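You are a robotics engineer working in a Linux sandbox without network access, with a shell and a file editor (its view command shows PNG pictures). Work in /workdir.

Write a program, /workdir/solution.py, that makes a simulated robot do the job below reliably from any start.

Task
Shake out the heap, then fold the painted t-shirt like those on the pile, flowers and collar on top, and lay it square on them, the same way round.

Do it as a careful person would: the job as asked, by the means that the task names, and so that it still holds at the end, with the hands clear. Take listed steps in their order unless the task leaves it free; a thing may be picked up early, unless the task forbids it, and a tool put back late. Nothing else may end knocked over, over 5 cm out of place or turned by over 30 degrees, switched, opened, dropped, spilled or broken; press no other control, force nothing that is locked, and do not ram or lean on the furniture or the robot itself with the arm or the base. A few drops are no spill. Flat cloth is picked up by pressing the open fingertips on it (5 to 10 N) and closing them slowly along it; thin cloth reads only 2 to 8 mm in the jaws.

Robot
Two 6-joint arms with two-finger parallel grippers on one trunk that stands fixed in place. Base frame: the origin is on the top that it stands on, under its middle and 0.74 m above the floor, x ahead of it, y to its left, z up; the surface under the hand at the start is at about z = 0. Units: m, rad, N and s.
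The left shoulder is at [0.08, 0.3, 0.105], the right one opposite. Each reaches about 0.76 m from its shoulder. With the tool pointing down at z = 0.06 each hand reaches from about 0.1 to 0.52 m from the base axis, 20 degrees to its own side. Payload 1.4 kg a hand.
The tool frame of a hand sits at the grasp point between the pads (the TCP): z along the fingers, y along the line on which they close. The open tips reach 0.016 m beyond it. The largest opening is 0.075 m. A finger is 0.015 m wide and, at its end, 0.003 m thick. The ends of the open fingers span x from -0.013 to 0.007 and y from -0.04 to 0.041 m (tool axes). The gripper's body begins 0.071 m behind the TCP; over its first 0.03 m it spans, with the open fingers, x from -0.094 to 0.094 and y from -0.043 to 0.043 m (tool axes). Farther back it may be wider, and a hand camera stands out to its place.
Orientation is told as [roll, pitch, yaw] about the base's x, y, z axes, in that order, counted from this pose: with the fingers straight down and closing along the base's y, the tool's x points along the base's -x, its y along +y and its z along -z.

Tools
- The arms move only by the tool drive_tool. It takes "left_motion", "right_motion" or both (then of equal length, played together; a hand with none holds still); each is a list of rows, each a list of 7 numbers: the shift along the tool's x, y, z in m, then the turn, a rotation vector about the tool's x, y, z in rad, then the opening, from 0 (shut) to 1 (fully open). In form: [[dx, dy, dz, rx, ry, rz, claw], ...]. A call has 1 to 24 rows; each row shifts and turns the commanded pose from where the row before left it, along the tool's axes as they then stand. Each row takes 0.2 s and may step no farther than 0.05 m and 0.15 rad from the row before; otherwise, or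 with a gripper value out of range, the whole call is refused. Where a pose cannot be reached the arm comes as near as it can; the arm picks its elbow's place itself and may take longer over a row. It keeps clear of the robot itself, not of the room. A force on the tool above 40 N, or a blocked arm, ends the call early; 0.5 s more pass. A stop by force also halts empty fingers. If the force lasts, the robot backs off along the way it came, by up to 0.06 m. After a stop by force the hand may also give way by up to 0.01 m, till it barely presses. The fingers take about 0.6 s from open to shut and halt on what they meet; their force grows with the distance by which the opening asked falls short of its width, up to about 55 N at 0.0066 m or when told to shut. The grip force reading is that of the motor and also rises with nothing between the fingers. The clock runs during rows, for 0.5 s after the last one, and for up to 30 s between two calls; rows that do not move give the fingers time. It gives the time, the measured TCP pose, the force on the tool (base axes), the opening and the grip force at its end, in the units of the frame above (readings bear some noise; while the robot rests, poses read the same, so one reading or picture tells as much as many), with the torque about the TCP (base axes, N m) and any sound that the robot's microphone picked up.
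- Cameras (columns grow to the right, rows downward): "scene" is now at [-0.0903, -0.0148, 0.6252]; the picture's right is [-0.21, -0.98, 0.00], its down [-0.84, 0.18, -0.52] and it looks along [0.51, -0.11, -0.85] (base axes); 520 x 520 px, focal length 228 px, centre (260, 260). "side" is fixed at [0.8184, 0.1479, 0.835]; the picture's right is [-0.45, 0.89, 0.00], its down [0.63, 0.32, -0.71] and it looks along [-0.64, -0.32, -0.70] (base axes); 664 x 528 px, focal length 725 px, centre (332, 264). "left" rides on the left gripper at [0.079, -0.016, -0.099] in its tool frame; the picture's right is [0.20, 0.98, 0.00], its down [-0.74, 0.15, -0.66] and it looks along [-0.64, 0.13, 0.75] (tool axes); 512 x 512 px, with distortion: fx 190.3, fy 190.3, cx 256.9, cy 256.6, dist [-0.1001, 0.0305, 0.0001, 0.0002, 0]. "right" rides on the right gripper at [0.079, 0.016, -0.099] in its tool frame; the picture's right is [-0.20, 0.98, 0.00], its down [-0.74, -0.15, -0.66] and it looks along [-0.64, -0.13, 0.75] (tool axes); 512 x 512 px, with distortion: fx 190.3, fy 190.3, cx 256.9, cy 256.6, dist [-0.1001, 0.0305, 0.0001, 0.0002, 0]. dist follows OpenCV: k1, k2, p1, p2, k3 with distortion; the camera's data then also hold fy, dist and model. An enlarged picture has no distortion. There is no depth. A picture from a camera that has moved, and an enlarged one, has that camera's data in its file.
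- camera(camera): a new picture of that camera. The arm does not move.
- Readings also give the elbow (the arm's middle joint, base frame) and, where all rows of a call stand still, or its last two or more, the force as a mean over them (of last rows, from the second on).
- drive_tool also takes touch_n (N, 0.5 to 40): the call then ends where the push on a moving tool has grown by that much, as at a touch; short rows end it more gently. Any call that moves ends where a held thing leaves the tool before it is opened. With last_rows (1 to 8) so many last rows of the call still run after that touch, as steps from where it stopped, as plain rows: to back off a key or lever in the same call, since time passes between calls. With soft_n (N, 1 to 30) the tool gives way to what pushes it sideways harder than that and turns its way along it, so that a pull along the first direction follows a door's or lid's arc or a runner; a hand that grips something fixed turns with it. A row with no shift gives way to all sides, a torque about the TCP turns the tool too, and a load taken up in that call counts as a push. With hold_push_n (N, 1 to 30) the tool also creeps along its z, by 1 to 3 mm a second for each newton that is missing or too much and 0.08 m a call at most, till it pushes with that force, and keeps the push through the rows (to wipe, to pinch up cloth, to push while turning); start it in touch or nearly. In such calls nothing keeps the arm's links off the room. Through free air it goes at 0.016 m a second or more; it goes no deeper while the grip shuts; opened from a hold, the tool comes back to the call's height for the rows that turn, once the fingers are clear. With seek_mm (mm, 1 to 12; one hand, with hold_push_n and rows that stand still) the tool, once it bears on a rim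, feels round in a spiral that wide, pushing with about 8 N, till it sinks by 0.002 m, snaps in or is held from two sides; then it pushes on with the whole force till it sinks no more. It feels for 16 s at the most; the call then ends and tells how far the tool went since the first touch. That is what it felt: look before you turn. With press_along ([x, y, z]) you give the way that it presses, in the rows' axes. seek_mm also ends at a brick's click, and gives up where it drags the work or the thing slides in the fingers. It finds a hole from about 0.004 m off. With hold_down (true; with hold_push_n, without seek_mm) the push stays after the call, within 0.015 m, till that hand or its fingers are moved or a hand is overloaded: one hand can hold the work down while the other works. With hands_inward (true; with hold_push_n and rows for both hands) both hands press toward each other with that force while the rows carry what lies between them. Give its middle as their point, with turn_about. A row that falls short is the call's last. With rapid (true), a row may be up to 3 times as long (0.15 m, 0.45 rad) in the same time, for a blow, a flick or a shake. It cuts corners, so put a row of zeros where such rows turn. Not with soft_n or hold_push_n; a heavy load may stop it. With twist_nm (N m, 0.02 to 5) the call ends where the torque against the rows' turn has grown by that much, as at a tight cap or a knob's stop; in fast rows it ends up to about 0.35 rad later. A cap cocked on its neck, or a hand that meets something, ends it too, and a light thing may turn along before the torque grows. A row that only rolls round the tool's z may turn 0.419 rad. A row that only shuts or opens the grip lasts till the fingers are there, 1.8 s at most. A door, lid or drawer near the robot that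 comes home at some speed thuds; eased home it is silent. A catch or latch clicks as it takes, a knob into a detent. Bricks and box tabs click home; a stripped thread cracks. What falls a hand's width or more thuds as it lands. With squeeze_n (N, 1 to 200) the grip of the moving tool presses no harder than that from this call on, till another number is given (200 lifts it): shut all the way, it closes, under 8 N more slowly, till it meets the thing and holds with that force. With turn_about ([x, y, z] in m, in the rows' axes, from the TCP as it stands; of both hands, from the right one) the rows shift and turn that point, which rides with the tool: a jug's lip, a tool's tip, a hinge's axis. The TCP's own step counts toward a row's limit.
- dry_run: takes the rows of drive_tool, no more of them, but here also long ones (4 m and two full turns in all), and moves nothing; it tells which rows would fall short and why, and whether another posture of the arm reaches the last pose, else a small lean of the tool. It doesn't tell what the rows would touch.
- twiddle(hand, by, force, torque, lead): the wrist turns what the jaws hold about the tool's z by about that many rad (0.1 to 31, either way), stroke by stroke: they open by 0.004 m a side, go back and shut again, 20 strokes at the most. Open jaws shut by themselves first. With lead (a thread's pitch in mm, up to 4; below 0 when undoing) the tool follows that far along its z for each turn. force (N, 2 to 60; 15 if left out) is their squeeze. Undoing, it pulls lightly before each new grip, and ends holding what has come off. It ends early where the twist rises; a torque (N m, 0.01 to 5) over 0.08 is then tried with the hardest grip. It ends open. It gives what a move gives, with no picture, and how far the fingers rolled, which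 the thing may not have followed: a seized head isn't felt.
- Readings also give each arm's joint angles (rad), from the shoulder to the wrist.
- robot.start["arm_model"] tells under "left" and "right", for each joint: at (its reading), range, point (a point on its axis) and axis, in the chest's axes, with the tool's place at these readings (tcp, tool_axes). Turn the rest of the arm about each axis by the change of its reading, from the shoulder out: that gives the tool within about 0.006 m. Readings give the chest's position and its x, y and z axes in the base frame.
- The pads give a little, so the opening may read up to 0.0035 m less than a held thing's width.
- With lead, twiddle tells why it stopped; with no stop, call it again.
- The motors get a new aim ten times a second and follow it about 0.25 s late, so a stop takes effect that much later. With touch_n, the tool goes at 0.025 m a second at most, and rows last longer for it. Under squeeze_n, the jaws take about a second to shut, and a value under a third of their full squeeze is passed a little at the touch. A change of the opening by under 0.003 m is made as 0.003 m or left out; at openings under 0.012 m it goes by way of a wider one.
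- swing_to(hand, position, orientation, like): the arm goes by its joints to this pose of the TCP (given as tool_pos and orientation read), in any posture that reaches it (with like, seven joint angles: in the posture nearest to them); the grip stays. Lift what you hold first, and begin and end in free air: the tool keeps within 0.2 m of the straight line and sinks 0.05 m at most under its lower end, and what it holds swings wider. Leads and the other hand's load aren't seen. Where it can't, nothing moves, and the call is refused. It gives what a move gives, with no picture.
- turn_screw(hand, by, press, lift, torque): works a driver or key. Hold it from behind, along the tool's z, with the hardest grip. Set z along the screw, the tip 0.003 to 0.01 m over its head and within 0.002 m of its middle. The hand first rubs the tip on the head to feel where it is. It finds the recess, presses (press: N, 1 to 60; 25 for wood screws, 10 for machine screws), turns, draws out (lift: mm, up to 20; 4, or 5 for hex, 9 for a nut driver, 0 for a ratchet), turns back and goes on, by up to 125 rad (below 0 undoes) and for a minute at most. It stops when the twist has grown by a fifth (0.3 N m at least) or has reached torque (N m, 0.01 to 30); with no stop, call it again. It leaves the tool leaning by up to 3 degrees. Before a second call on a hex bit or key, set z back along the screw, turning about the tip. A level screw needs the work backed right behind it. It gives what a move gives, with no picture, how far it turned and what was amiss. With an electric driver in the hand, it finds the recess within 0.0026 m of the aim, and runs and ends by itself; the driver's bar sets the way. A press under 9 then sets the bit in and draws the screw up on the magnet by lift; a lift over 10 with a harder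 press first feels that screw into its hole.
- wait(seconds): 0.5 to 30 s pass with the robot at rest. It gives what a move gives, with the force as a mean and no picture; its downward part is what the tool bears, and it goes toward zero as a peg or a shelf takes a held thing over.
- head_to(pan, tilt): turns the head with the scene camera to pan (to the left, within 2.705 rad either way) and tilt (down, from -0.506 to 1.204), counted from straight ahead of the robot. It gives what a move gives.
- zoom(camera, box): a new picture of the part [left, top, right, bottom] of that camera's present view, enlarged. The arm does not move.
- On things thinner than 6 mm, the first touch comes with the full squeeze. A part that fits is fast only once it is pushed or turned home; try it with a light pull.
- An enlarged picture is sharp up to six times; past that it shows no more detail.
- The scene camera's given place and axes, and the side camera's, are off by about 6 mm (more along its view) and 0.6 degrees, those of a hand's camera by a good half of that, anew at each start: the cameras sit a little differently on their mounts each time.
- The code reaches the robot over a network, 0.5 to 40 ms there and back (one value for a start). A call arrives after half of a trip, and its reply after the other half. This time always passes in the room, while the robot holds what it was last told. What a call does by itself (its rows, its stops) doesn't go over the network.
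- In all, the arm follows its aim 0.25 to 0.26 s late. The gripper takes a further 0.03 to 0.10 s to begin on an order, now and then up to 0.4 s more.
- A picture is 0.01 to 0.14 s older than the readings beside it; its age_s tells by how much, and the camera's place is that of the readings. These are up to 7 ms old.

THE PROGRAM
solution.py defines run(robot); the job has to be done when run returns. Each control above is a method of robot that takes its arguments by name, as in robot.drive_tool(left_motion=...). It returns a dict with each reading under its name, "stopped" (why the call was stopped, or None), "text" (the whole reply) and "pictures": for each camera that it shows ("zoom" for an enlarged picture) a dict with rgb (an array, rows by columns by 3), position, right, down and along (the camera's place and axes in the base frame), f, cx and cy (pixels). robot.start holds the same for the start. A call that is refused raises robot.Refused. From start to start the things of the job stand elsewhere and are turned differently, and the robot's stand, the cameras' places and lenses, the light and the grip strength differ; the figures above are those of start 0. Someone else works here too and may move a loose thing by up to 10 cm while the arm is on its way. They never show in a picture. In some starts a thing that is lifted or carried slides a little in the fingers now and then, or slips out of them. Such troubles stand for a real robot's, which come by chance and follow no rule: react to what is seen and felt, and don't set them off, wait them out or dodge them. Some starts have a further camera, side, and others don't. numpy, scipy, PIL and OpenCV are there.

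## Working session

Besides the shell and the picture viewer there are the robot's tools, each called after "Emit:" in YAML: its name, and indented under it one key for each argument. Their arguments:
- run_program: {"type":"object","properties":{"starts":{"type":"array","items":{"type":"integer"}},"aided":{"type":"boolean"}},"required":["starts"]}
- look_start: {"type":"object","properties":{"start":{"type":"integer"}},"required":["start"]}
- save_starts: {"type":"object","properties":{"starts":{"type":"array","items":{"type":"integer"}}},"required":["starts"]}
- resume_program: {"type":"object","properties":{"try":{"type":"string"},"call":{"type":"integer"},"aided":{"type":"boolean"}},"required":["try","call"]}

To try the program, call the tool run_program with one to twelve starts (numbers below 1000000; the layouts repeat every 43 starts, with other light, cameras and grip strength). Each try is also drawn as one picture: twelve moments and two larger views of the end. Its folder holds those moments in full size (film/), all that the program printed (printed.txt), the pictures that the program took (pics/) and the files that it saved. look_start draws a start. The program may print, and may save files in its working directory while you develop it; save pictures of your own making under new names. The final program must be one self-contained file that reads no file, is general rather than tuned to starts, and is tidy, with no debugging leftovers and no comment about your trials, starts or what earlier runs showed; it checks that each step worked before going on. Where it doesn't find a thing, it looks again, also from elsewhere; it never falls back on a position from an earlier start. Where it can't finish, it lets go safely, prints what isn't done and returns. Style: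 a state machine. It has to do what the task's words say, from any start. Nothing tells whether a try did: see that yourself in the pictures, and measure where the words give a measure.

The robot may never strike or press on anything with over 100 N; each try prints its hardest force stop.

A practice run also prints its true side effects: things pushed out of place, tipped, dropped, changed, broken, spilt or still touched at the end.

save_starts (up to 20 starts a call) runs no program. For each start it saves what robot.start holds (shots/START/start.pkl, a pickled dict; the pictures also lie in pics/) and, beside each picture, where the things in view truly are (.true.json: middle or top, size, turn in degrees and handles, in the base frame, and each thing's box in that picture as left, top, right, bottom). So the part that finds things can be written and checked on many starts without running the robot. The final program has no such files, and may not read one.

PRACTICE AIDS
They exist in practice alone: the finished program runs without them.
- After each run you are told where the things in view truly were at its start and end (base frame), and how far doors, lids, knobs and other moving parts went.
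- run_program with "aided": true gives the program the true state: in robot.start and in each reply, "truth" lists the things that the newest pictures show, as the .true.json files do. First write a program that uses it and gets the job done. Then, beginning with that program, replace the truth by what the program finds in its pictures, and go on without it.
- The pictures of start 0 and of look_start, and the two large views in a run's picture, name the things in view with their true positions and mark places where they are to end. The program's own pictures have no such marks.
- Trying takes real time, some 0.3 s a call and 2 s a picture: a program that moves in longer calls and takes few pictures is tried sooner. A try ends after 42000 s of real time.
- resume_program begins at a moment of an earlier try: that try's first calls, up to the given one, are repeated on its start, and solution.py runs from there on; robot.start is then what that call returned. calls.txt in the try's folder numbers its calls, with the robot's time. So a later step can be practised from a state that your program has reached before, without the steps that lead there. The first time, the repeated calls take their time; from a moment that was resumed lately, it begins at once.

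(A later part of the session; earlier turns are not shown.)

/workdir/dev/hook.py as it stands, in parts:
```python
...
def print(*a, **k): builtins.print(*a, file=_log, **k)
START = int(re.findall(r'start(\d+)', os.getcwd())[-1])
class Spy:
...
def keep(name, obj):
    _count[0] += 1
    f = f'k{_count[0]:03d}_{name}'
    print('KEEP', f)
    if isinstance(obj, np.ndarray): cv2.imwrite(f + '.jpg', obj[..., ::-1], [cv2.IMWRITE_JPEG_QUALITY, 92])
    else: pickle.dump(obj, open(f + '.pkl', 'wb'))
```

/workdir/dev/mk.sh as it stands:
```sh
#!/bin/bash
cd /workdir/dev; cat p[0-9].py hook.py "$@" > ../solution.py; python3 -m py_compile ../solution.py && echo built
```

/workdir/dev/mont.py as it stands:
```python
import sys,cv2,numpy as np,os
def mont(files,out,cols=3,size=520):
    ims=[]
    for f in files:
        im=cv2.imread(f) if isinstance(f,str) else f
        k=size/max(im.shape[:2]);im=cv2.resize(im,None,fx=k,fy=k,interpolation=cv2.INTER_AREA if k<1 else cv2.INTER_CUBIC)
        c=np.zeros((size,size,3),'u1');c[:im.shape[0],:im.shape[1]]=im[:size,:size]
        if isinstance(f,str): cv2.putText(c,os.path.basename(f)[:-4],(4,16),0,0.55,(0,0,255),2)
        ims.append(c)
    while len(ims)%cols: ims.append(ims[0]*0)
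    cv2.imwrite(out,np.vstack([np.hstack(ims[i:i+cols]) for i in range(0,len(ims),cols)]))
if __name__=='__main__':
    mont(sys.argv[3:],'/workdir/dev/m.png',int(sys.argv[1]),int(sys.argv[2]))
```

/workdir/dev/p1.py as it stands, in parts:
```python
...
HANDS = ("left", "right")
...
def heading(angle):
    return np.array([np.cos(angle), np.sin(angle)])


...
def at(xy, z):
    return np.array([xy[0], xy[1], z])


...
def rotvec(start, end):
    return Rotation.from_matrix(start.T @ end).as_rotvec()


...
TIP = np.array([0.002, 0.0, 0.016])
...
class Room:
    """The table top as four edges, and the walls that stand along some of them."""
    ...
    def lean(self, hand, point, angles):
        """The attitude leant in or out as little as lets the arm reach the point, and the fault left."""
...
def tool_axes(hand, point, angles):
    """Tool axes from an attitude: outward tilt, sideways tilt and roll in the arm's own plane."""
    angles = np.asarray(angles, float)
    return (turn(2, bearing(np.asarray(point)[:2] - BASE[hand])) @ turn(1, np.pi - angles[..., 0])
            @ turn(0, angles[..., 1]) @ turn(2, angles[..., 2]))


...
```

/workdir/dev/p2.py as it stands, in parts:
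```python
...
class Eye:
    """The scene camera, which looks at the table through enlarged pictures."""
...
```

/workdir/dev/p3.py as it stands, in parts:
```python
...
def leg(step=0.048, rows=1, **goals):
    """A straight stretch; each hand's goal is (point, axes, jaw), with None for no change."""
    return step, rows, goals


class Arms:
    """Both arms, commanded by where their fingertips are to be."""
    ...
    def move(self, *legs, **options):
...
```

Emit:
run_program:
  starts: [0,2,7,9,11,21]
  aided: true

```text
start 0: the program ran to its end; ended at 112 s after 79 calls; force stops 0; side effects: none; picture: runs/008_start0/film.png
truly, at the start (base frame, m): painted t-shirt middle [0.298, -0.049, 0.028], its own corners (two of the hem, then the upper outer ends) [[0.298, 0.017, 0.002], [0.222, -0.035, 0.002], [0.205, -0.071, 0.001], [0.365, 0.016, 0.001]], the middle of its top edge [0.305, -0.15, 0.002], 20% lying open; folded blue t-shirt middle [0.589, -0.306, 0.031], turned 146.0 degrees; folded blue t-shirt middle [0.591, -0.314, 0.01], turned 143.0 degrees
truly, at the end (base frame, m): painted t-shirt middle [0.298, -0.049, 0.028], its own corners (two of the hem, then the upper outer ends) [[0.298, 0.017, 0.002], [0.222, -0.035, 0.002], [0.205, -0.071, 0.001], [0.365, 0.016, 0.001]], the middle of its top edge [0.305, -0.15, 0.002], 20% lying open; folded blue t-shirt middle [0.589, -0.306, 0.031], turned 146.0 degrees

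start 2: the program ran to its end; ended at 107 s after 79 calls; force stops 0; side effects: none; picture: runs/008_start2/film.png
truly, at the start (base frame, m): painted t-shirt middle [0.194, 0.111, 0.028], its own corners (two of the hem, then the upper outer ends) [[0.149, 0.063, 0.002], [0.24, 0.049, 0.002], [0.278, 0.064, 0.001], [0.101, 0.109, 0.001]], the middle of its top edge [0.258, 0.19, 0.002], 20% lying open; folded blue t-shirt middle [0.542, 0.139, 0.031], turned 162.0 degrees; folded blue t-shirt middle [0.546, 0.131, 0.01], turned 159.0 degrees; pink painted ornament middle [0.412, -0.405, 0.56], turned -110.0 degrees
truly, at the end (base frame, m): painted t-shirt middle [0.194, 0.111, 0.028], its own corners (two of the hem, then the upper outer ends) [[0.149, 0.063, 0.002], [0.24, 0.049, 0.002], [0.278, 0.064, 0.001], [0.101, 0.109, 0.001]], the middle of its top edge [0.258, 0.19, 0.002], 20% lying open; pink painted ornament middle [0.412, -0.405, 0.56], turned -110.0 degrees

start 7: the program ran to its end; ended at 114 s after 79 calls; force stops 0; side effects: none; picture: runs/008_start7/film.png
truly, at the start (base frame, m): painted t-shirt middle [0.254, -0.009, 0.027], its own corners (two of the hem, then the upper outer ends) [[0.245, -0.003, 0.001], [0.27, -0.056, 0.001], [0.286, -0.092, 0.002], [0.216, 0.075, 0.001]], the middle of its top edge [0.234, -0.114, 0.003], 24% lying open; folded blue t-shirt middle [0.487, -0.223, 0.031], turned 110.0 degrees; folded blue t-shirt middle [0.484, -0.231, 0.01], turned 108.0 degrees
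truly, at the end (base frame, m): painted t-shirt middle [0.254, -0.009, 0.027], its own corners (two of the hem, then the upper outer ends) [[0.245, -0.003, 0.001], [0.27, -0.056, 0.001], [0.286, -0.092, 0.002], [0.216, 0.075, 0.001]], the middle of its top edge [0.234, -0.114, 0.003], 24% lying open; folded blue t-shirt middle [0.484, -0.233, 0.01], turned 107.0 degrees; folded blue t-shirt middle [0.488, -0.226, 0.031], turned 109.0 degrees

start 9: the program crashed; ended at 52 s after 41 calls; force stops 0; side effects: painted tee is still touched; picture: runs/008_start9/film.png
truly, at the start (base frame, m): painted t-shirt middle [0.186, 0.112, 0.027], its own corners (two of the hem, then the upper outer ends) [[0.179, 0.104, 0.001], [0.234, 0.123, 0.001], [0.273, 0.135, 0.002], [0.099, 0.084, 0.001]], the middle of its top edge [0.289, 0.08, 0.003], 24% lying open; folded blue t-shirt middle [0.496, 0.227, 0.031], turned 166.0 degrees; folded blue t-shirt middle [0.5, 0.221, 0.01], turned 164.0 degrees
truly, at the end (base frame, m): painted t-shirt middle [0.179, 0.118, 0.022], its own corners (two of the hem, then the upper outer ends) [[0.179, 0.104, 0.001], [0.23, 0.128, 0.001], [0.268, 0.139, 0.001], [0.089, 0.085, 0.001]], the middle of its top edge [0.278, 0.088, 0.001], 24% lying open; folded blue t-shirt middle [0.499, 0.232, 0.031], turned 167.0 degrees; folded blue t-shirt middle [0.504, 0.224, 0.01], turned 164.0 degrees
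Traceback (most recent call last):
  File "solution.py", line 616, in run
    t=calibrate(arms,eye)
  File "solution.py", line 554, in calibrate
    arms.park(hand)
    ~~~~~~~~~^^^^^^
  File "solution.py", line 503, in park
    self.travel(**goals)
    ~~~~~~~~~~~^^^^^^^^^
  File "solution.py", line 517, in travel
    self.move(*[each for each in legs if each[2]], *then)
    ~~~~~~~~~^^^^^^^^^^^^^^^^^^^^^^^^^^^^^^^^^^^^^^^^^^^^
  File "solution.py", line 462, in move
    raise Setback(self.reply["stopped"])
<run_path>.Setback: stopped in row 7 (left hand): the arm was blocked (hand on something outside); the commanded pose is now the measured one

start 11: the program crashed; ended at 3 s after 3 calls; force stops 0; side effects: none; picture: runs/008_start11/film.png
truly, at the start (base frame, m): painted t-shirt middle [0.187, 0.146, 0.027], its own corners (two of the hem, then the upper outer ends) [[0.182, 0.136, 0.001], [0.231, 0.168, 0.001], [0.266, 0.188, 0.002], [0.108, 0.098, 0.001]], the middle of its top edge [0.294, 0.139, 0.003], 24% lying open; folded blue t-shirt middle [0.38, 0.403, 0.031], turned -131.0 degrees; folded blue t-shirt middle [0.388, 0.404, 0.01], turned -134.0 degrees
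truly, at the end (base frame, m): painted t-shirt middle [0.187, 0.146, 0.027], its own corners (two of the hem, then the upper outer ends) [[0.182, 0.136, 0.001], [0.231, 0.168, 0.001], [0.266, 0.188, 0.002], [0.108, 0.098, 0.001]], the middle of its top edge [0.294, 0.139, 0.003], 24% lying open; folded blue t-shirt middle [0.38, 0.403, 0.031], turned -131.0 degrees; folded blue t-shirt middle [0.388, 0.404, 0.01], turned -134.0 degrees
Traceback (most recent call last):
  File "solution.py", line 615, in run
    arms.park()
    ~~~~~~~~~^^
  File "solution.py", line 503, in park
    self.travel(**goals)
    ~~~~~~~~~~~^^^^^^^^^
  File "solution.py", line 517, in travel
    self.move(*[each for each in legs if each[2]], *then)
    ~~~~~~~~~^^^^^^^^^^^^^^^^^^^^^^^^^^^^^^^^^^^^^^^^^^^^
  File "solution.py", line 462, in move
    raise Setback(self.reply["stopped"])
<run_path>.Setback: stopped in row 5 (right hand): the arm was blocked; the commanded pose is now the measured one

start 21: the program crashed; ended at 75 s after 54 calls; force stops 0; side effects: none; picture: runs/008_start21/film.png
truly, at the start (base frame, m): painted t-shirt middle [0.194, 0.111, 0.028], its own corners (two of the hem, then the upper outer ends) [[0.147, 0.065, 0.002], [0.237, 0.048, 0.002], [0.276, 0.061, 0.001], [0.1, 0.112, 0.001]], the middle of its top edge [0.26, 0.188, 0.002], 20% lying open; folded blue t-shirt middle [0.613, 0.212, 0.031], turned -176.0 degrees; folded blue t-shirt middle [0.619, 0.207, 0.01], turned -178.0 degrees
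truly, at the end (base frame, m): painted t-shirt middle [0.194, 0.111, 0.028], its own corners (two of the hem, then the upper outer ends) [[0.147, 0.065, 0.002], [0.237, 0.048, 0.002], [0.276, 0.061, 0.001], [0.1, 0.112, 0.001]], the middle of its top edge [0.26, 0.188, 0.002], 20% lying open
Traceback (most recent call last):
  File "solution.py", line 616, in run
    t=calibrate(arms,eye)
  File "solution.py", line 543, in calibrate
    arms.travel(leg(0.03, **{hand: (at(xy, 0.022), None, None)}), **{hand: (at(xy, 0.09), axes, OPENING)})
    ~~~~~~~~~~~^^^^^^^^^^^^^^^^^^^^^^^^^^^^^^^^^^^^^^^^^^^^^^^^^^^^^^^^^^^^^^^^^^^^^^^^^^^^^^^^^^^^^^^^^^^
  File "solution.py", line 517, in travel
    self.move(*[each for each in legs if each[2]], *then)
    ~~~~~~~~~^^^^^^^^^^^^^^^^^^^^^^^^^^^^^^^^^^^^^^^^^^^^
  File "solution.py", line 462, in move
    raise Setback(self.reply["stopped"])
<run_path>.Setback: stopped in row 8 (right hand): the arm was blocked; the commanded pose is now the measured one
```

```bash
cd /workdir; grep '!!' runs/008_start*/log.txt | cut -c1-260; for s in 0 2 7; do sed -n '/KEEP/,$p' runs/008_start$s/log.txt; done; sed -n 1,14p runs/008_start0/log.txt
```

```text
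runs/008_start0/log.txt:  [9 drive_tool wall 1 dt 1.9 t 12.0] L [0.1667, -0.2635, 0.0979] F[-2.3, 5.9, -1.9] w 0.0749 !! ['left hand out of reach, approached as far as the arm can: row 7 (row 7: the arm would meet the other arm; short by 0.016 m and 0.017 rad)
runs/008_start0/log.txt:  [10 drive_tool wall 1 dt 0.8 t 12.8] L [0.1662, -0.2636, 0.0979] F[-1.1, 3.2, -1.3] w 0.0749 !! ["left hand out of reach, approached as far as the arm can: row 1 (row 1: the arm would meet the robot's body; short by 0.0 m and 0.0 rad)
runs/008_start0/log.txt:  [55 drive_tool wall 1 dt 0.9 t 78.7] R [0.1651, 0.2623, 0.0386] F[0.1, 4.1, 0.9] w 0.0749 !! ["right hand out of reach, approached as far as the arm can: row 2 (row 2: the arm would meet the robot's body; short by 0.0 m and 0.0 rad)"]
runs/008_start11/log.txt:  [3 drive_tool wall 1 dt 1.7 t 3.0] L [0.2777, 0.4607, 0.1135] F[-3.9, -2.5, -1.6] w 0.0749 R [0.2805, -0.4183, 0.1221] F[-0.6, 0.4, 0.0] w 0.0749 !! ['the right forearm leant on something, up to 67 N', 'stopped in row 5 (right hand):
runs/008_start2/log.txt:  [13 drive_tool wall 1 dt 2.2 t 18.8] L [0.224, -0.203, 0.1112] F[-0.7, -0.9, -0.2] w 0.0749 !! ['left hand out of reach, approached as far as the arm can: row 8 (row 8: the arm would meet the other arm; short by 0.011 m and 0.017 rad)
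runs/008_start2/log.txt:  [21 drive_tool wall 1 dt 1.0 t 28.8] L [0.4624, -0.1008, 0.1192] F[0.8, -0.5, -0.6] w 0.0749 !! ["left hand out of reach, approached as far as the arm can: row 2 (row 2: the arm can't take that pose from this posture; short by 0.006 m
runs/008_start2/log.txt:  [25 drive_tool wall 1 dt 2.1 t 34.4] L [0.1545, 0.218, 0.0934] F[0.6, -1.2, 0.9] w 0.0749 !! ["left hand out of reach, approached as far as the arm can: row 8 (row 8: the arm would meet the robot's body; short by 0.026 m and 0.122 rad
runs/008_start2/log.txt:  [26 drive_tool wall 1 dt 1.2 t 35.6] L [0.1544, 0.2176, 0.0908] F[-0.2, 1.0, 0.8] w 0.0749 !! ["left hand out of reach, approached as far as the arm can: row 3 (row 3: the arm would meet the robot's body; short by 0.0 m and 0.0 rad)"]
runs/008_start2/log.txt:  [33 drive_tool wall 1 dt 1.8 t 43.6] L [0.2738, -0.1099, 0.1114] F[-2.6, 3.9, -2.5] w 0.0749 !! ['left hand out of reach, approached as far as the arm can: row 6 (row 6: joint 4 at its end (1 is at the shoulder); short by 0.024 m and 
runs/008_start2/log.txt:  [41 drive_tool wall 1 dt 2.6 t 54.9] L [0.1495, 0.4135, 0.0702] F[0.5, 0.9, -0.2] w 0.0749 !! ["left hand out of reach, approached as far as the arm can: row 10 (row 10: the arm would meet the robot's body; short by 0.051 m and 0.087 
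runs/008_start2/log.txt:  [50 drive_tool wall 2 dt 2.7 t 69.7] R [0.1687, 0.2628, 0.104] F[0.9, -2.4, 0.8] w 0.0749 !! ['right hand out of reach, approached as far as the arm can: row 11 (row 11: the arm would meet the other arm; short by 0.014 m and 0.017 rad
runs/008_start2/log.txt:  [51 drive_tool wall 0 dt 0.7 t 70.4] R [0.1681, 0.2637, 0.1039] F[0.3, 0.5, 2.3] w 0.0749 !! ["right hand out of reach, approached as far as the arm can: row 1 (row 1: the arm would meet the robot's body; short by 0.0 m and 0.0 rad)"]
runs/008_start21/log.txt:  [13 drive_tool wall 1 dt 2.1 t 19.1] L [0.3026, -0.1433, 0.1171] F[4.5, 3.0, 1.0] w 0.0744 !! ['left hand out of reach, approached as far as the arm can: row 8 (row 8: the arm would meet the other arm; short by 0.07 m and 0.14 rad)']
runs/008_start21/log.txt:  [29 drive_tool wall 1 dt 1.3 t 41.6] L [0.2985, -0.1225, 0.1097] F[-3.9, 5.0, -1.8] w 0.0751 !! ['left hand out of reach, approached as far as the arm can: row 2 (row 2: joint 4 at its end (1 is at the shoulder); short by 0.014 m and
runs/008_start21/log.txt:  [33 drive_tool wall 1 dt 1.6 t 46.5] L [0.2772, 0.1287, 0.1239] F[3.0, -0.4, 0.8] w 0.0751 !! ['left hand out of reach, approached as far as the arm can: row 5 (row 5: joint 4 at its end (1 is at the shoulder); short by 0.018 m and 0
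runs/008_start21/log.txt:  [37 drive_tool wall 1 dt 1.6 t 51.4] L [0.4498, -0.0794, 0.0607] F[-3.4, 2.6, 1.5] w 0.0751 !! ["left hand out of reach, approached as far as the arm can: row 4 (row 4: the arm can't take that pose from this posture; short by 0.01 m 
runs/008_start21/log.txt:  [38 drive_tool wall 1 dt 1.3 t 52.7] L [0.4479, -0.08, 0.0465] F[2.8, -2.0, 0.5] w 0.0751 !! ['left hand out of reach, approached as far as the arm can: row 4 (row 4: joint 3 at its end (1 is at the shoulder); short by 0.0 m and 0.0 
runs/008_start21/log.txt:  [40 drive_tool wall 0 dt 0.8 t 53.5] L [0.4512, -0.0796, 0.0777] F[-2.3, 1.5, 0.4] w 0.0751 !! ["left hand out of reach, approached as far as the arm can: row 1 (row 1: the arm can't take that pose from this posture; short by 0.011 m
runs/008_start21/log.txt:  [41 drive_tool wall 2 dt 3.0 t 56.5] L [0.1655, 0.4298, 0.1753] F[1.4, 0.9, 1.1] w 0.0751 !! ['left hand out of reach, approached as far as the arm can: row 11 (row 11: joint 4 at its end (1 is at the shoulder); short by 0.06 m and 0
runs/008_start21/log.txt:  [46 drive_tool wall 1 dt 2.0 t 64.5] R [0.1666, 0.2605, 0.1053] F[-0.7, -4.9, -0.5] w 0.0747 !! ['right hand out of reach, approached as far as the arm can: row 7 (row 7: the arm would meet the other arm; short by 0.02 m and 0.017 ra
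runs/008_start21/log.txt:  [47 drive_tool wall 1 dt 0.9 t 65.4] R [0.1658, 0.261, 0.1045] F[0.3, 1.5, 2.2] w 0.0747 !! ["right hand out of reach, approached as far as the arm can: row 2 (row 2: the arm would meet the robot's body; short by 0.0 m and 0.0 rad)"]
runs/008_start21/log.txt:  [54 drive_tool wall 1 dt 2.4 t 75.4] R [0.345, -0.2973, 0.1011] F[-0.4, 0.0, 0.7] w 0.0751 !! ['the right forearm leant on something, up to 54 N', 'hardest press of base, trunk or arm so far: 54 N', 'stopped in row 8 (right hand): th
runs/008_start7/log.txt:  [9 drive_tool wall 1 dt 2.1 t 12.3] L [0.1647, -0.2643, 0.1027] F[-1.1, 8.6, -3.1] w 0.075 !! ['left hand out of reach, approached as far as the arm can: row 8 (row 8: the arm would meet the other arm; short by 0.017 m and 0.017 rad)'
runs/008_start7/log.txt:  [10 drive_tool wall 1 dt 0.8 t 13.1] L [0.165, -0.2643, 0.103] F[0.1, 2.1, 0.1] w 0.075 !! ["left hand out of reach, approached as far as the arm can: row 1 (row 1: the arm would meet the robot's body; short by 0.0 m and 0.0 rad)"]
runs/008_start7/log.txt:  [55 drive_tool wall 1 dt 1.5 t 81.8] R [0.1655, 0.2632, 0.0361] F[-0.2, 2.2, 1.5] w 0.075 !! ["right hand out of reach, approached as far as the arm can: row 5 (row 5: the arm would meet the robot's body; short by 0.0 m and 0.0 rad)"]
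runs/008_start9/log.txt:  [17 drive_tool wall 1 dt 1.3 t 24.1] L [0.4486, -0.0949, 0.1207] F[-0.5, 5.1, -0.8] w 0.0747 !! ['left hand out of reach, approached as far as the arm can: row 4 (row 4: the arm would meet the other arm; short by 0.063 m and 0.087 rad
runs/008_start9/log.txt:  [24 drive_tool wall 1 dt 1.2 t 32.6] L [0.4977, -0.0913, 0.0992] F[-1.6, 2.2, -0.9] w 0.075 !! ["left hand out of reach, approached as far as the arm can: row 3 (row 3: the arm can't take that pose from this posture; short by 0.012 m 
runs/008_start9/log.txt:  [25 drive_tool wall 0 dt 0.7 t 33.3] L [0.4925, -0.0895, 0.0994] F[1.0, 1.7, -1.5] w 0.075 !! ["left hand out of reach, approached as far as the arm can: row 1 (row 1: the arm can't take that pose from this posture; short by 0.067 m a
runs/008_start9/log.txt:  [26 drive_tool wall 1 dt 2.1 t 35.4] L [0.4999, -0.0966, 0.089] F[-0.5, 1.0, -0.1] w 0.075 !! ["left hand out of reach, approached as far as the arm can: row 8 (row 8: the arm can't take that pose from this posture; short by 0.0 m and
runs/008_start9/log.txt:  [37 drive_tool wall 1 dt 1.0 t 47.9] L [0.5123, -0.1275, 0.0964] F[0.8, 9.4, -0.8] w 0.075 !! ['left hand out of reach, approached as far as the arm can: row 2 (row 2: the arm would meet the other arm; short by 0.012 m and 0.017 rad)'
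runs/008_start9/log.txt:  [38 drive_tool wall 0 dt 0.7 t 48.6] L [0.5121, -0.1278, 0.0964] F[3.2, 8.0, -0.4] w 0.075 !! ["left hand out of reach, approached as far as the arm can: row 1 (row 1: the arm would meet the robot's body; short by 0.0 m and 0.0 rad)"]
runs/008_start9/log.txt:  [41 drive_tool wall 12 dt 2.2 t 51.5] L [0.3481, 0.0566, 0.0574] F[-1.2, 4.1, 7.3] w 0.0744 !! ["left hand out of reach, approached as far as the arm can: row 6 (row 6: the arm would meet the robot's body; short by 0.043 m and 0.122 r
KEEP k001_cal
[[-0.1  0.1 -1.  -1.9  0.6]
 [-0.1  0.  -3.3  0.9  0.3]]
[ 0.001  0.005  0.006  0.001  0.003 -0.006] {'left': array([-0.011,  0.012,  0.013, -0.013, -0.025,  0.081,  0.001, -0.001, -0.003]), 'right': array([ 0.005,  0.007,  0.011,  0.027, -0.001, -0.009, -0.001, -0.   , -0.001])}
KEEP k001_cal
[[ 0.1  0.5 -6.3 -0.1  4.6]]
[ 0.001  0.015 -0.001 -0.004 -0.001 -0.007] {'left': array([ 0.01 ,  0.069,  0.057, -0.092, -0.029,  0.017,  0.002,  0.001, -0.013]), 'right': array([0., 0., 0., 0., 0., 0., 0., 0., 0.])}
KEEP k001_cal
[]
[0. 0. 0. 0. 0. 0.] {'left': array([0., 0., 0., 0., 0., 0., 0., 0., 0.]), 'right': array([0., 0., 0., 0., 0., 0., 0., 0., 0.])}
  [1 head_to wall 1 dt 1.2 t 1.2]
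[0.707 0.707] [0.44  0.52  0.41  0.815] [False False  True  True]
  [3 drive_tool wall 1 dt 2.4 t 3.6] L [0.037, 0.5045, 0.1077] F[0.6, 1.9, 0.5] w 0.0749 R [0.1633, -0.4212, 0.1061] F[1.6, -0.2, 2.5] w 0.0749
  [5 drive_tool wall 2 dt 3.0 t 6.6] L [0.2965, 0.1199, 0.0387] F[1.1, -0.7, 0.9] w 0.0749
  [6 drive_tool wall 2 dt 2.5 t 9.1] L [0.2963, 0.1197, 0.0191] F[0.5, -0.1, 3.9] w 0.0749
  [8 drive_tool wall 1 dt 1.0 t 10.1] L [0.2959, 0.1207, 0.1051] F[-0.8, 0.2, -1.3] w 0.0749
  [9 drive_tool wall 1 dt 1.9 t 12.0] L [0.1667, -0.2635, 0.0979] F[-2.3, 5.9, -1.9] w 0.0749 !! ['left hand out of reach, approached as far as the arm can: row 7 (row 7: the arm would meet the other arm; short by 0.016 m and 0.017 rad)']
  [10 drive_tool wall 1 dt 0.8 t 12.8] L [0.1662, -0.2636, 0.0979] F[-1.1, 3.2, -1.3] w 0.0749 !! ["left hand out of reach, approached as far as the arm can: row 1 (row 1: the arm would meet the robot's body; short by 0.0 m and 0.0 rad)"]
  [12 drive_tool wall 0 dt 0.7 t 13.5] L [0.1673, -0.2596, 0.1174] F[-0.7, 2.8, -1.2] w 0.0749
  [13 drive_tool wall 1 dt 2.4 t 15.9] L [0.5534, -0.0316, 0.04] F[1.1, -0.8, 0.5] w 0.0749
  [14 drive_tool wall 1 dt 2.5 t 18.4] L [0.5542, -0.0335, 0.0239] F[3.4, -1.9, 6.9] w 0.0749
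  [16 drive_tool wall 1 dt 1.1 t 19.5] L [0.551, -0.0282, 0.1115] F[-0.2, -1.0, -0.9] w 0.0749
  [17 drive_tool wall 1 dt 2.0 t 21.5] L [0.442, 0.0868, 0.0412] F[2.0, 0.1, 1.5] w 0.0749
  [18 drive_tool wall 1 dt 2.5 t 24.0] L [0.4432, 0.0855, 0.0179] F[3.0, -1.4, 4.4] w 0.0749
```

```bash
cd /workdir/dev; python3 mont.py 5 320 $(ls ../runs/008_start7/pics/*zoom.png | sed -n '2p;4p;5p;6p;7p') $(ls ../runs/008_start2/pics/*zoom.png | sed -n '2p;3p;11p;13p;15p')
cat > e2.py <<'EOF'
def run(robot):
    raw=robot;robot=Spy(robot)
    eye=Eye(robot);arms=Arms(robot,eye.room)
    arms.move(leg(right=([0.4,-0.2,0.1],None,None),left=([0.4,0.2,0.1],None,None)))
    rng=np.random.default_rng(START);out=[]
    free=Room(eye.room.normals,eye.room.offsets+5,eye.room.walled)
    while len(out)<400:
        goal={}
        kind=len(out)%2
        if kind==0:
            c=np.array([rng.uniform(0.2,0.5),rng.uniform(-0.25,0.25),rng.choice([0.005,0.05,0.15,0.3])]);d=rng.uniform(0.03,0.13)*at(heading(rng.uniform(0,np.pi)),rng.uniform(-0.2,0.2))
            pts={'left':c+d,'right':c-d}
        else:
            pts={'left':np.array([rng.uniform(0.03,0.25),rng.uniform(-0.25,0.5),rng.choice([0.005,0.05,0.1])]),'right':np.array([0.4,-0.3,0.08])}
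        for h in HANDS:
            a,f=free.lean(h,pts[h],[rng.choice([0,0,0.3,0.6]),0,rng.uniform(-1.8,1.8)] if kind==0 or h=='left' else [0,0,0])
            if f==0 and pts[h][2]>0: goal[h]=(pts[h],tool_axes(h,pts[h],a),float(rng.choice([0,0.04])))
        if len(goal)<2: continue
        rows={}
        for h,(p,R,j) in goal.items():
            p0,R0=arms.sent[h]
            rows[h+'_motion']=[[*map(float,R0.T@(p-R@TIP-p0+R0@TIP)),*map(float,rotvec(R0,R)),j/0.075]]
        try: o=raw.dry_run(**rows)
        except raw.Refused as e: o={'text':'REFUSED '+str(e)}
        if len(out)<8: print(o)
        out.append((goal,o['text']))
    keep('dry',out)
EOF
./mk.sh e2.py
```

```text
built
```

View /workdir/dev/m.png

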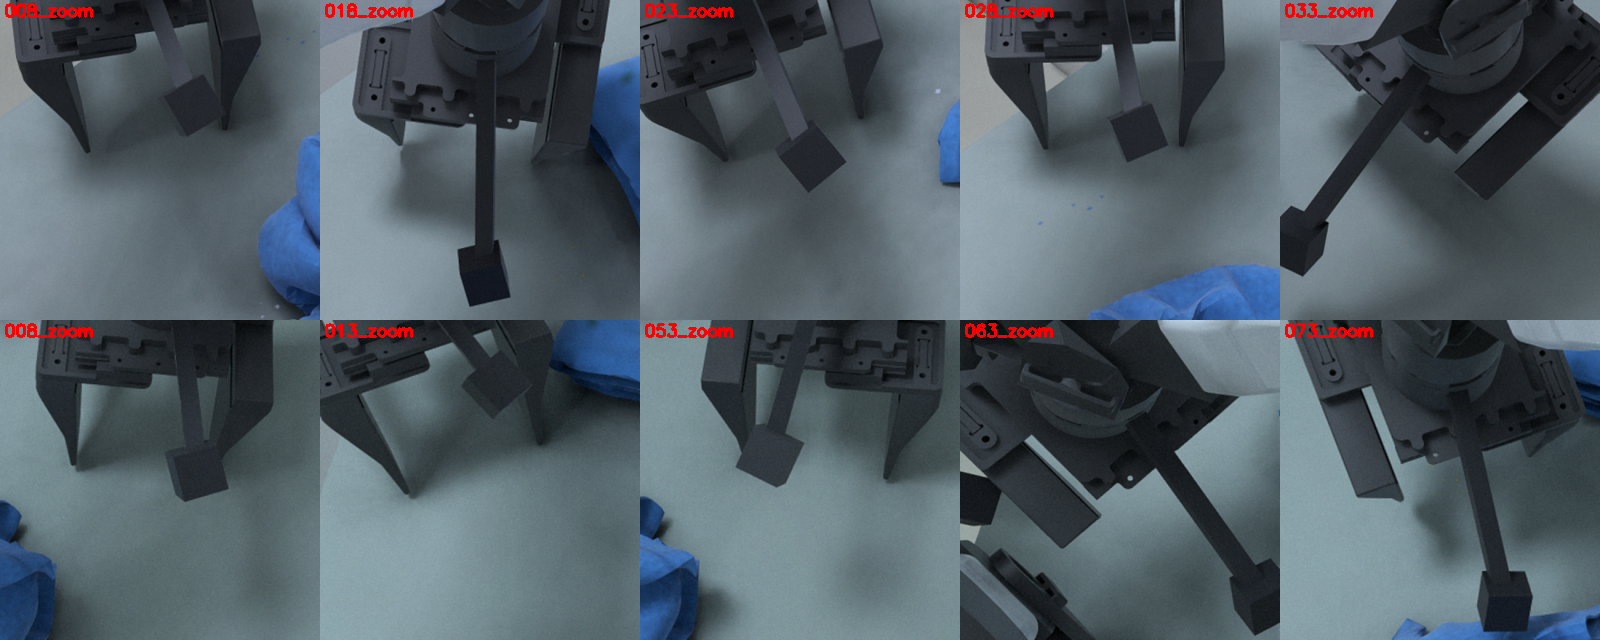

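Emit:
run_program:
  starts: [0,1]

```text
start 0: the program ran to its end; ended at 10 s after 403 calls; force stops 0; side effects: none; picture: runs/009_start0/film.png
truly, at the start (base frame, m): painted t-shirt middle [0.298, -0.049, 0.028], its own corners (two of the hem, then the upper outer ends) [[0.298, 0.017, 0.002], [0.222, -0.035, 0.002], [0.205, -0.071, 0.001], [0.365, 0.016, 0.001]], the middle of its top edge [0.305, -0.15, 0.002], 20% lying open; folded blue t-shirt middle [0.589, -0.306, 0.031], turned 146.0 degrees; folded blue t-shirt middle [0.591, -0.314, 0.01], turned 143.0 degrees
truly, at the end (base frame, m): painted t-shirt middle [0.298, -0.049, 0.028], its own corners (two of the hem, then the upper outer ends) [[0.298, 0.017, 0.002], [0.222, -0.035, 0.002], [0.205, -0.071, 0.001], [0.365, 0.016, 0.001]], the middle of its top edge [0.305, -0.15, 0.002], 20% lying open; folded blue t-shirt middle [0.589, -0.306, 0.031], turned 146.0 degrees; folded blue t-shirt middle [0.591, -0.314, 0.01], turned 143.0 degrees

start 1: the program ran to its end; ended at 10 s after 403 calls; force stops 0; side effects: none; picture: runs/009_start1/film.png
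truly, at the start (base frame, m): painted t-shirt middle [0.253, -0.017, 0.028], its own corners (two of the hem, then the upper outer ends) [[0.199, 0.02, 0.002], [0.199, -0.072, 0.002], [0.219, -0.107, 0.001], [0.238, 0.075, 0.001]], the middle of its top edge [0.341, -0.069, 0.002], 20% lying open; folded blue t-shirt middle [0.513, -0.234, 0.031], turned 154.0 degrees; folded blue t-shirt middle [0.516, -0.242, 0.01], turned 151.0 degrees
truly, at the end (base frame, m): painted t-shirt middle [0.253, -0.017, 0.028], its own corners (two of the hem, then the upper outer ends) [[0.199, 0.02, 0.002], [0.199, -0.072, 0.002], [0.219, -0.107, 0.001], [0.238, 0.075, 0.001]], the middle of its top edge [0.341, -0.069, 0.002], 20% lying open; folded blue t-shirt middle [0.513, -0.234, 0.031], turned 154.0 degrees; folded blue t-shirt middle [0.516, -0.242, 0.01], turned 151.0 degrees
```

```bash
cd /workdir; cut -c1-700 runs/009_start0/log.txt | sed -n 3,7p
```

```text
{'stopped': None, 'text': 'left hand would fall short: row 1 (row 1: the arm would meet the other arm; short by 0.08 m and 0.349 rad; no clear posture reaches the last pose from here; it does with the tool turned by [-0.14, -0.227, 0.017] rad about the base axes)\nright hand would fall short: row 1 (row 1: the arm would meet the other arm; short by 0.006 m and 0.035 rad; another posture of the arm reaches the last pose)', 'left hand would fall short': 'row 1 (row 1: the arm would meet the other arm; short by 0.08 m and 0.349 rad; no clear posture reaches the last pose from here; it does with the tool turned by [-0.14, -0.227, 0.017] rad about the base axes)', 'right hand would fall short': '
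{'stopped': None, 'text': 'every row is in reach', 'every row is in reach': '', 'pictures': {}}
{'stopped': None, 'text': 'every row is in reach', 'every row is in reach': '', 'pictures': {}}
{'stopped': None, 'text': 'every row is in reach', 'every row is in reach': '', 'pictures': {}}
{'stopped': None, 'text': 'every row is in reach', 'every row is in reach': '', 'pictures': {}}
```

```bash
cd /workdir; ls; ls dev; wc -l dev/*.py; cat dev/p1.py
```

```text
__pycache__
dev
pics
runs
shots
solution.py
start0
bot.py
e1.py
e2.py
fake.py
hook.py
kin.py
lib0.py
m.png
m2.png
mk.sh
mont.py
ortho.py
osheet0.png
osheet1.png
osheet2.png
p1.py
p2.py
p3.py
sheet.py
sheet0.png
sheet1.png
sheet2.png
t1.py
t2.py
t3.py
t4.py
t5.py
t6.py
t7.py
   79 dev/bot.py
    8 dev/e1.py
   27 dev/e2.py
   33 dev/fake.py
   31 dev/hook.py
   46 dev/kin.py
   39 dev/lib0.py
   13 dev/mont.py
   34 dev/ortho.py
  167 dev/p1.py
  175 dev/p2.py
  237 dev/p3.py
   19 dev/sheet.py
   15 dev/t1.py
   17 dev/t2.py
   40 dev/t3.py
   13 dev/t4.py
   12 dev/t5.py
   16 dev/t6.py
   20 dev/t7.py
 1041 total
"""Shake out a t-shirt, fold it like those on the pile and lay it on them."""
import cv2
import numpy as np
from scipy import ndimage
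from scipy.optimize import least_squares
from scipy.spatial.transform import Rotation

HANDS = ("left", "right")
OTHER = {"left": "right", "right": "left"}
SIDE = {"left": 1.0, "right": -1.0}
UP = np.array([0.0, 0.0, 1.0])


class Setback(Exception):
    """A step did not work; the state machine looks again and decides anew."""


# ---------------------------------------------------------------- geometry

def unit(v):
    return np.asarray(v, float) / max(np.linalg.norm(v), 1e-9)


def norm(v):
    return np.linalg.norm(v, axis=-1)


def across(v):
    return np.array([-v[1], v[0]])


def heading(angle):
    return np.array([np.cos(angle), np.sin(angle)])


def bearing(v):
    return np.arctan2(v[1], v[0])


def wrap(angle):
    return (angle + np.pi) % (2 * np.pi) - np.pi


def at(xy, z):
    return np.array([xy[0], xy[1], z])


def turn(axis, angle):
    """Rotation matrices about the x (0), y (1) or z (2) axis."""
    angle = np.asarray(angle, float)
    i, j = (axis + 1) % 3, (axis + 2) % 3
    m = np.zeros(angle.shape + (3, 3))
    m[..., axis, axis] = 1
    m[..., i, i] = m[..., j, j] = np.cos(angle)
    m[..., j, i] = np.sin(angle)
    m[..., i, j] = -np.sin(angle)
    return m


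def rotvec(start, end):
    return Rotation.from_matrix(start.T @ end).as_rotvec()


# -------------------------------------------------------------- kinematics
# Poses are those of the point between the fingertips.

DOWN = np.diag([-1.0, 1.0, -1.0])
BASE = {"left": np.array([0.06, 0.3]), "right": np.array([0.06, -0.3])}
SHOULDER = (0.02, 0.105)
UPPER_ARM, FOREARM, FOREARM_BEND, WRIST = 0.264, 0.2522, 0.2402, 0.074
TIP = np.array([0.002, 0.0, 0.016])
WRIST_TO_TIP = np.array([0.044, 0.0, 0.1663]) + TIP
JOINT_LOW = np.array([-2.5, -1.536, 0.5, -1.536, -1.536, -2.059])
JOINT_HIGH = np.array([2.5, 2.059, 3.054, 1.536, 1.536, 2.059])
OPENING = 0.075


def inverse(hand, point, axes):
    """Joint angles for one pose or a stack of them; a straight elbow if too far."""
    wrist = point - axes @ WRIST_TO_TIP
    dx, dy = wrist[..., 0] - BASE[hand][0], wrist[..., 1] - BASE[hand][1]
    swing = np.arctan2(dy, dx)
    m = turn(2, -swing) @ axes
    pitch = (np.arctan2(m[..., 0, 2], m[..., 2, 2]) + 1.2) % (2 * np.pi) - 1.2
    out = np.hypot(dx, dy) - SHOULDER[0] - WRIST * np.sin(pitch)
    up = wrist[..., 2] - SHOULDER[1] - WRIST * np.cos(pitch)
    bend = np.arccos(np.clip((out ** 2 + up ** 2 - UPPER_ARM ** 2 - FOREARM ** 2)
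                             / (2 * UPPER_ARM * FOREARM), -1, 1))
    shoulder = np.arctan2(out, up) - np.arctan2(FOREARM * np.sin(bend), UPPER_ARM + FOREARM * np.cos(bend))
    elbow = bend + FOREARM_BEND
    return np.stack([swing, shoulder, elbow, pitch - shoulder - elbow,
                     -np.arcsin(np.clip(m[..., 1, 2], -1, 1)),
                     np.arctan2(m[..., 1, 0], m[..., 1, 1])], -1)


BALL_RADII = np.array([0.05, 0.045, 0.045, 0.045, 0.045, 0.06, 0.02, 0.01])


def forward(hand, q):
    """Fingertip point, tool axes and the middles of the balls that wrap the arm."""
    swing = q[..., 0]

    def link(length, angle):
        return length * np.stack([np.sin(angle) * np.cos(swing), np.sin(angle) * np.sin(swing), np.cos(angle)], -1)

    fore = q[..., 1] + q[..., 2]
    pitch = fore + q[..., 3]
    axes = turn(2, swing) @ turn(1, pitch) @ turn(0, q[..., 4]) @ turn(2, q[..., 5])
    elbow = at(BASE[hand], SHOULDER[1]) + link(SHOULDER[0], np.pi / 2 + 0 * swing) + link(UPPER_ARM, q[..., 1])
    hump = elbow + link(0.04, fore - np.pi / 2)
    end = elbow + link(FOREARM, fore - FOREARM_BEND)
    wrist = end + link(WRIST, pitch)
    tip = wrist + axes @ WRIST_TO_TIP
    balls = [hump, (2 * hump + end) / 3, (hump + 2 * end) / 3, end, wrist,
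             tip + axes @ [-0.046, 0, -0.11], tip + axes @ [0.077, 0, -0.115], tip]
    return tip, axes, np.stack(balls, -2)


class Room:
    """The table top as four edges, and the walls that stand along some of them."""
    SHELF_DEPTH, SHELF_HEIGHT = 0.115, 0.435

    def __init__(self, normals, offsets, walled):
        self.normals, self.offsets, self.walled = normals, offsets, walled

    def inside(self, xy):
        """How far points lie inside the table's edges."""
        return (self.offsets - np.asarray(xy)[..., :2] @ self.normals.T).min(-1)

    def clearance(self, balls):
        """The least gap between the arm and a wall, or a shelf that the wall may carry."""
        gap = self.offsets[self.walled] - balls[..., :2] @ self.normals[self.walled].T
        beside, below = gap - self.SHELF_DEPTH, self.SHELF_HEIGHT - balls[..., 2:]
        shelf = np.where((beside > 0) & (below > 0), np.hypot(beside, below), np.maximum(beside, below))
        return (np.minimum(gap - 0.01, shelf) - BALL_RADII[:, None]).min((-1, -2), initial=1.0)

    def fault(self, hand, point, axes):
        """Zero where the arm can take a pose in safety, else a measure of what is amiss."""
        q = inverse(hand, point, axes)
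        tip, _, balls = forward(hand, q)
        limits = np.maximum(JOINT_LOW + 0.08 - q, q - JOINT_HIGH + 0.08).clip(0).sum(-1)
        low = (BALL_RADII[:-1] - 0.012 - balls[..., :-1, 2]).clip(0).max(-1)
        return 0.3 * limits + (norm(tip - point) - 1e-4).clip(0) + (-self.clearance(balls)).clip(0) + low

    def lean(self, hand, point, angles):
        """The attitude leant in or out as little as lets the arm reach the point, and the fault left."""
        angles = np.clip(angles, [-1.2, -1.3, -1.9], [2.2, 1.3, 1.9])
        if self.fault(hand, point, tool_axes(hand, point, angles)) == 0:
            return angles, 0.0
        options = np.tile(angles, (130, 1))
        options[:, 0] = np.linspace(-0.5, 2.2, 130)
        faults = self.fault(hand, point, tool_axes(hand, point, options))
        best = np.argmin(faults * 200 + np.abs(options[:, 0] - angles[0]))
        return options[best], faults[best]


def tool_axes(hand, point, angles):
    """Tool axes from an attitude: outward tilt, sideways tilt and roll in the arm's own plane."""
    angles = np.asarray(angles, float)
    return (turn(2, bearing(np.asarray(point)[:2] - BASE[hand])) @ turn(1, np.pi - angles[..., 0])
            @ turn(0, angles[..., 1]) @ turn(2, angles[..., 2]))


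def attitude(hand, point, axes):
    m = turn(2, -bearing(np.asarray(point)[:2] - BASE[hand])) @ axes
    return np.stack([np.arctan2(m[..., 0, 2], -m[..., 2, 2]), -np.arcsin(np.clip(m[..., 1, 2], -1, 1)),
                     np.arctan2(m[..., 1, 0], m[..., 1, 1])], -1)
```

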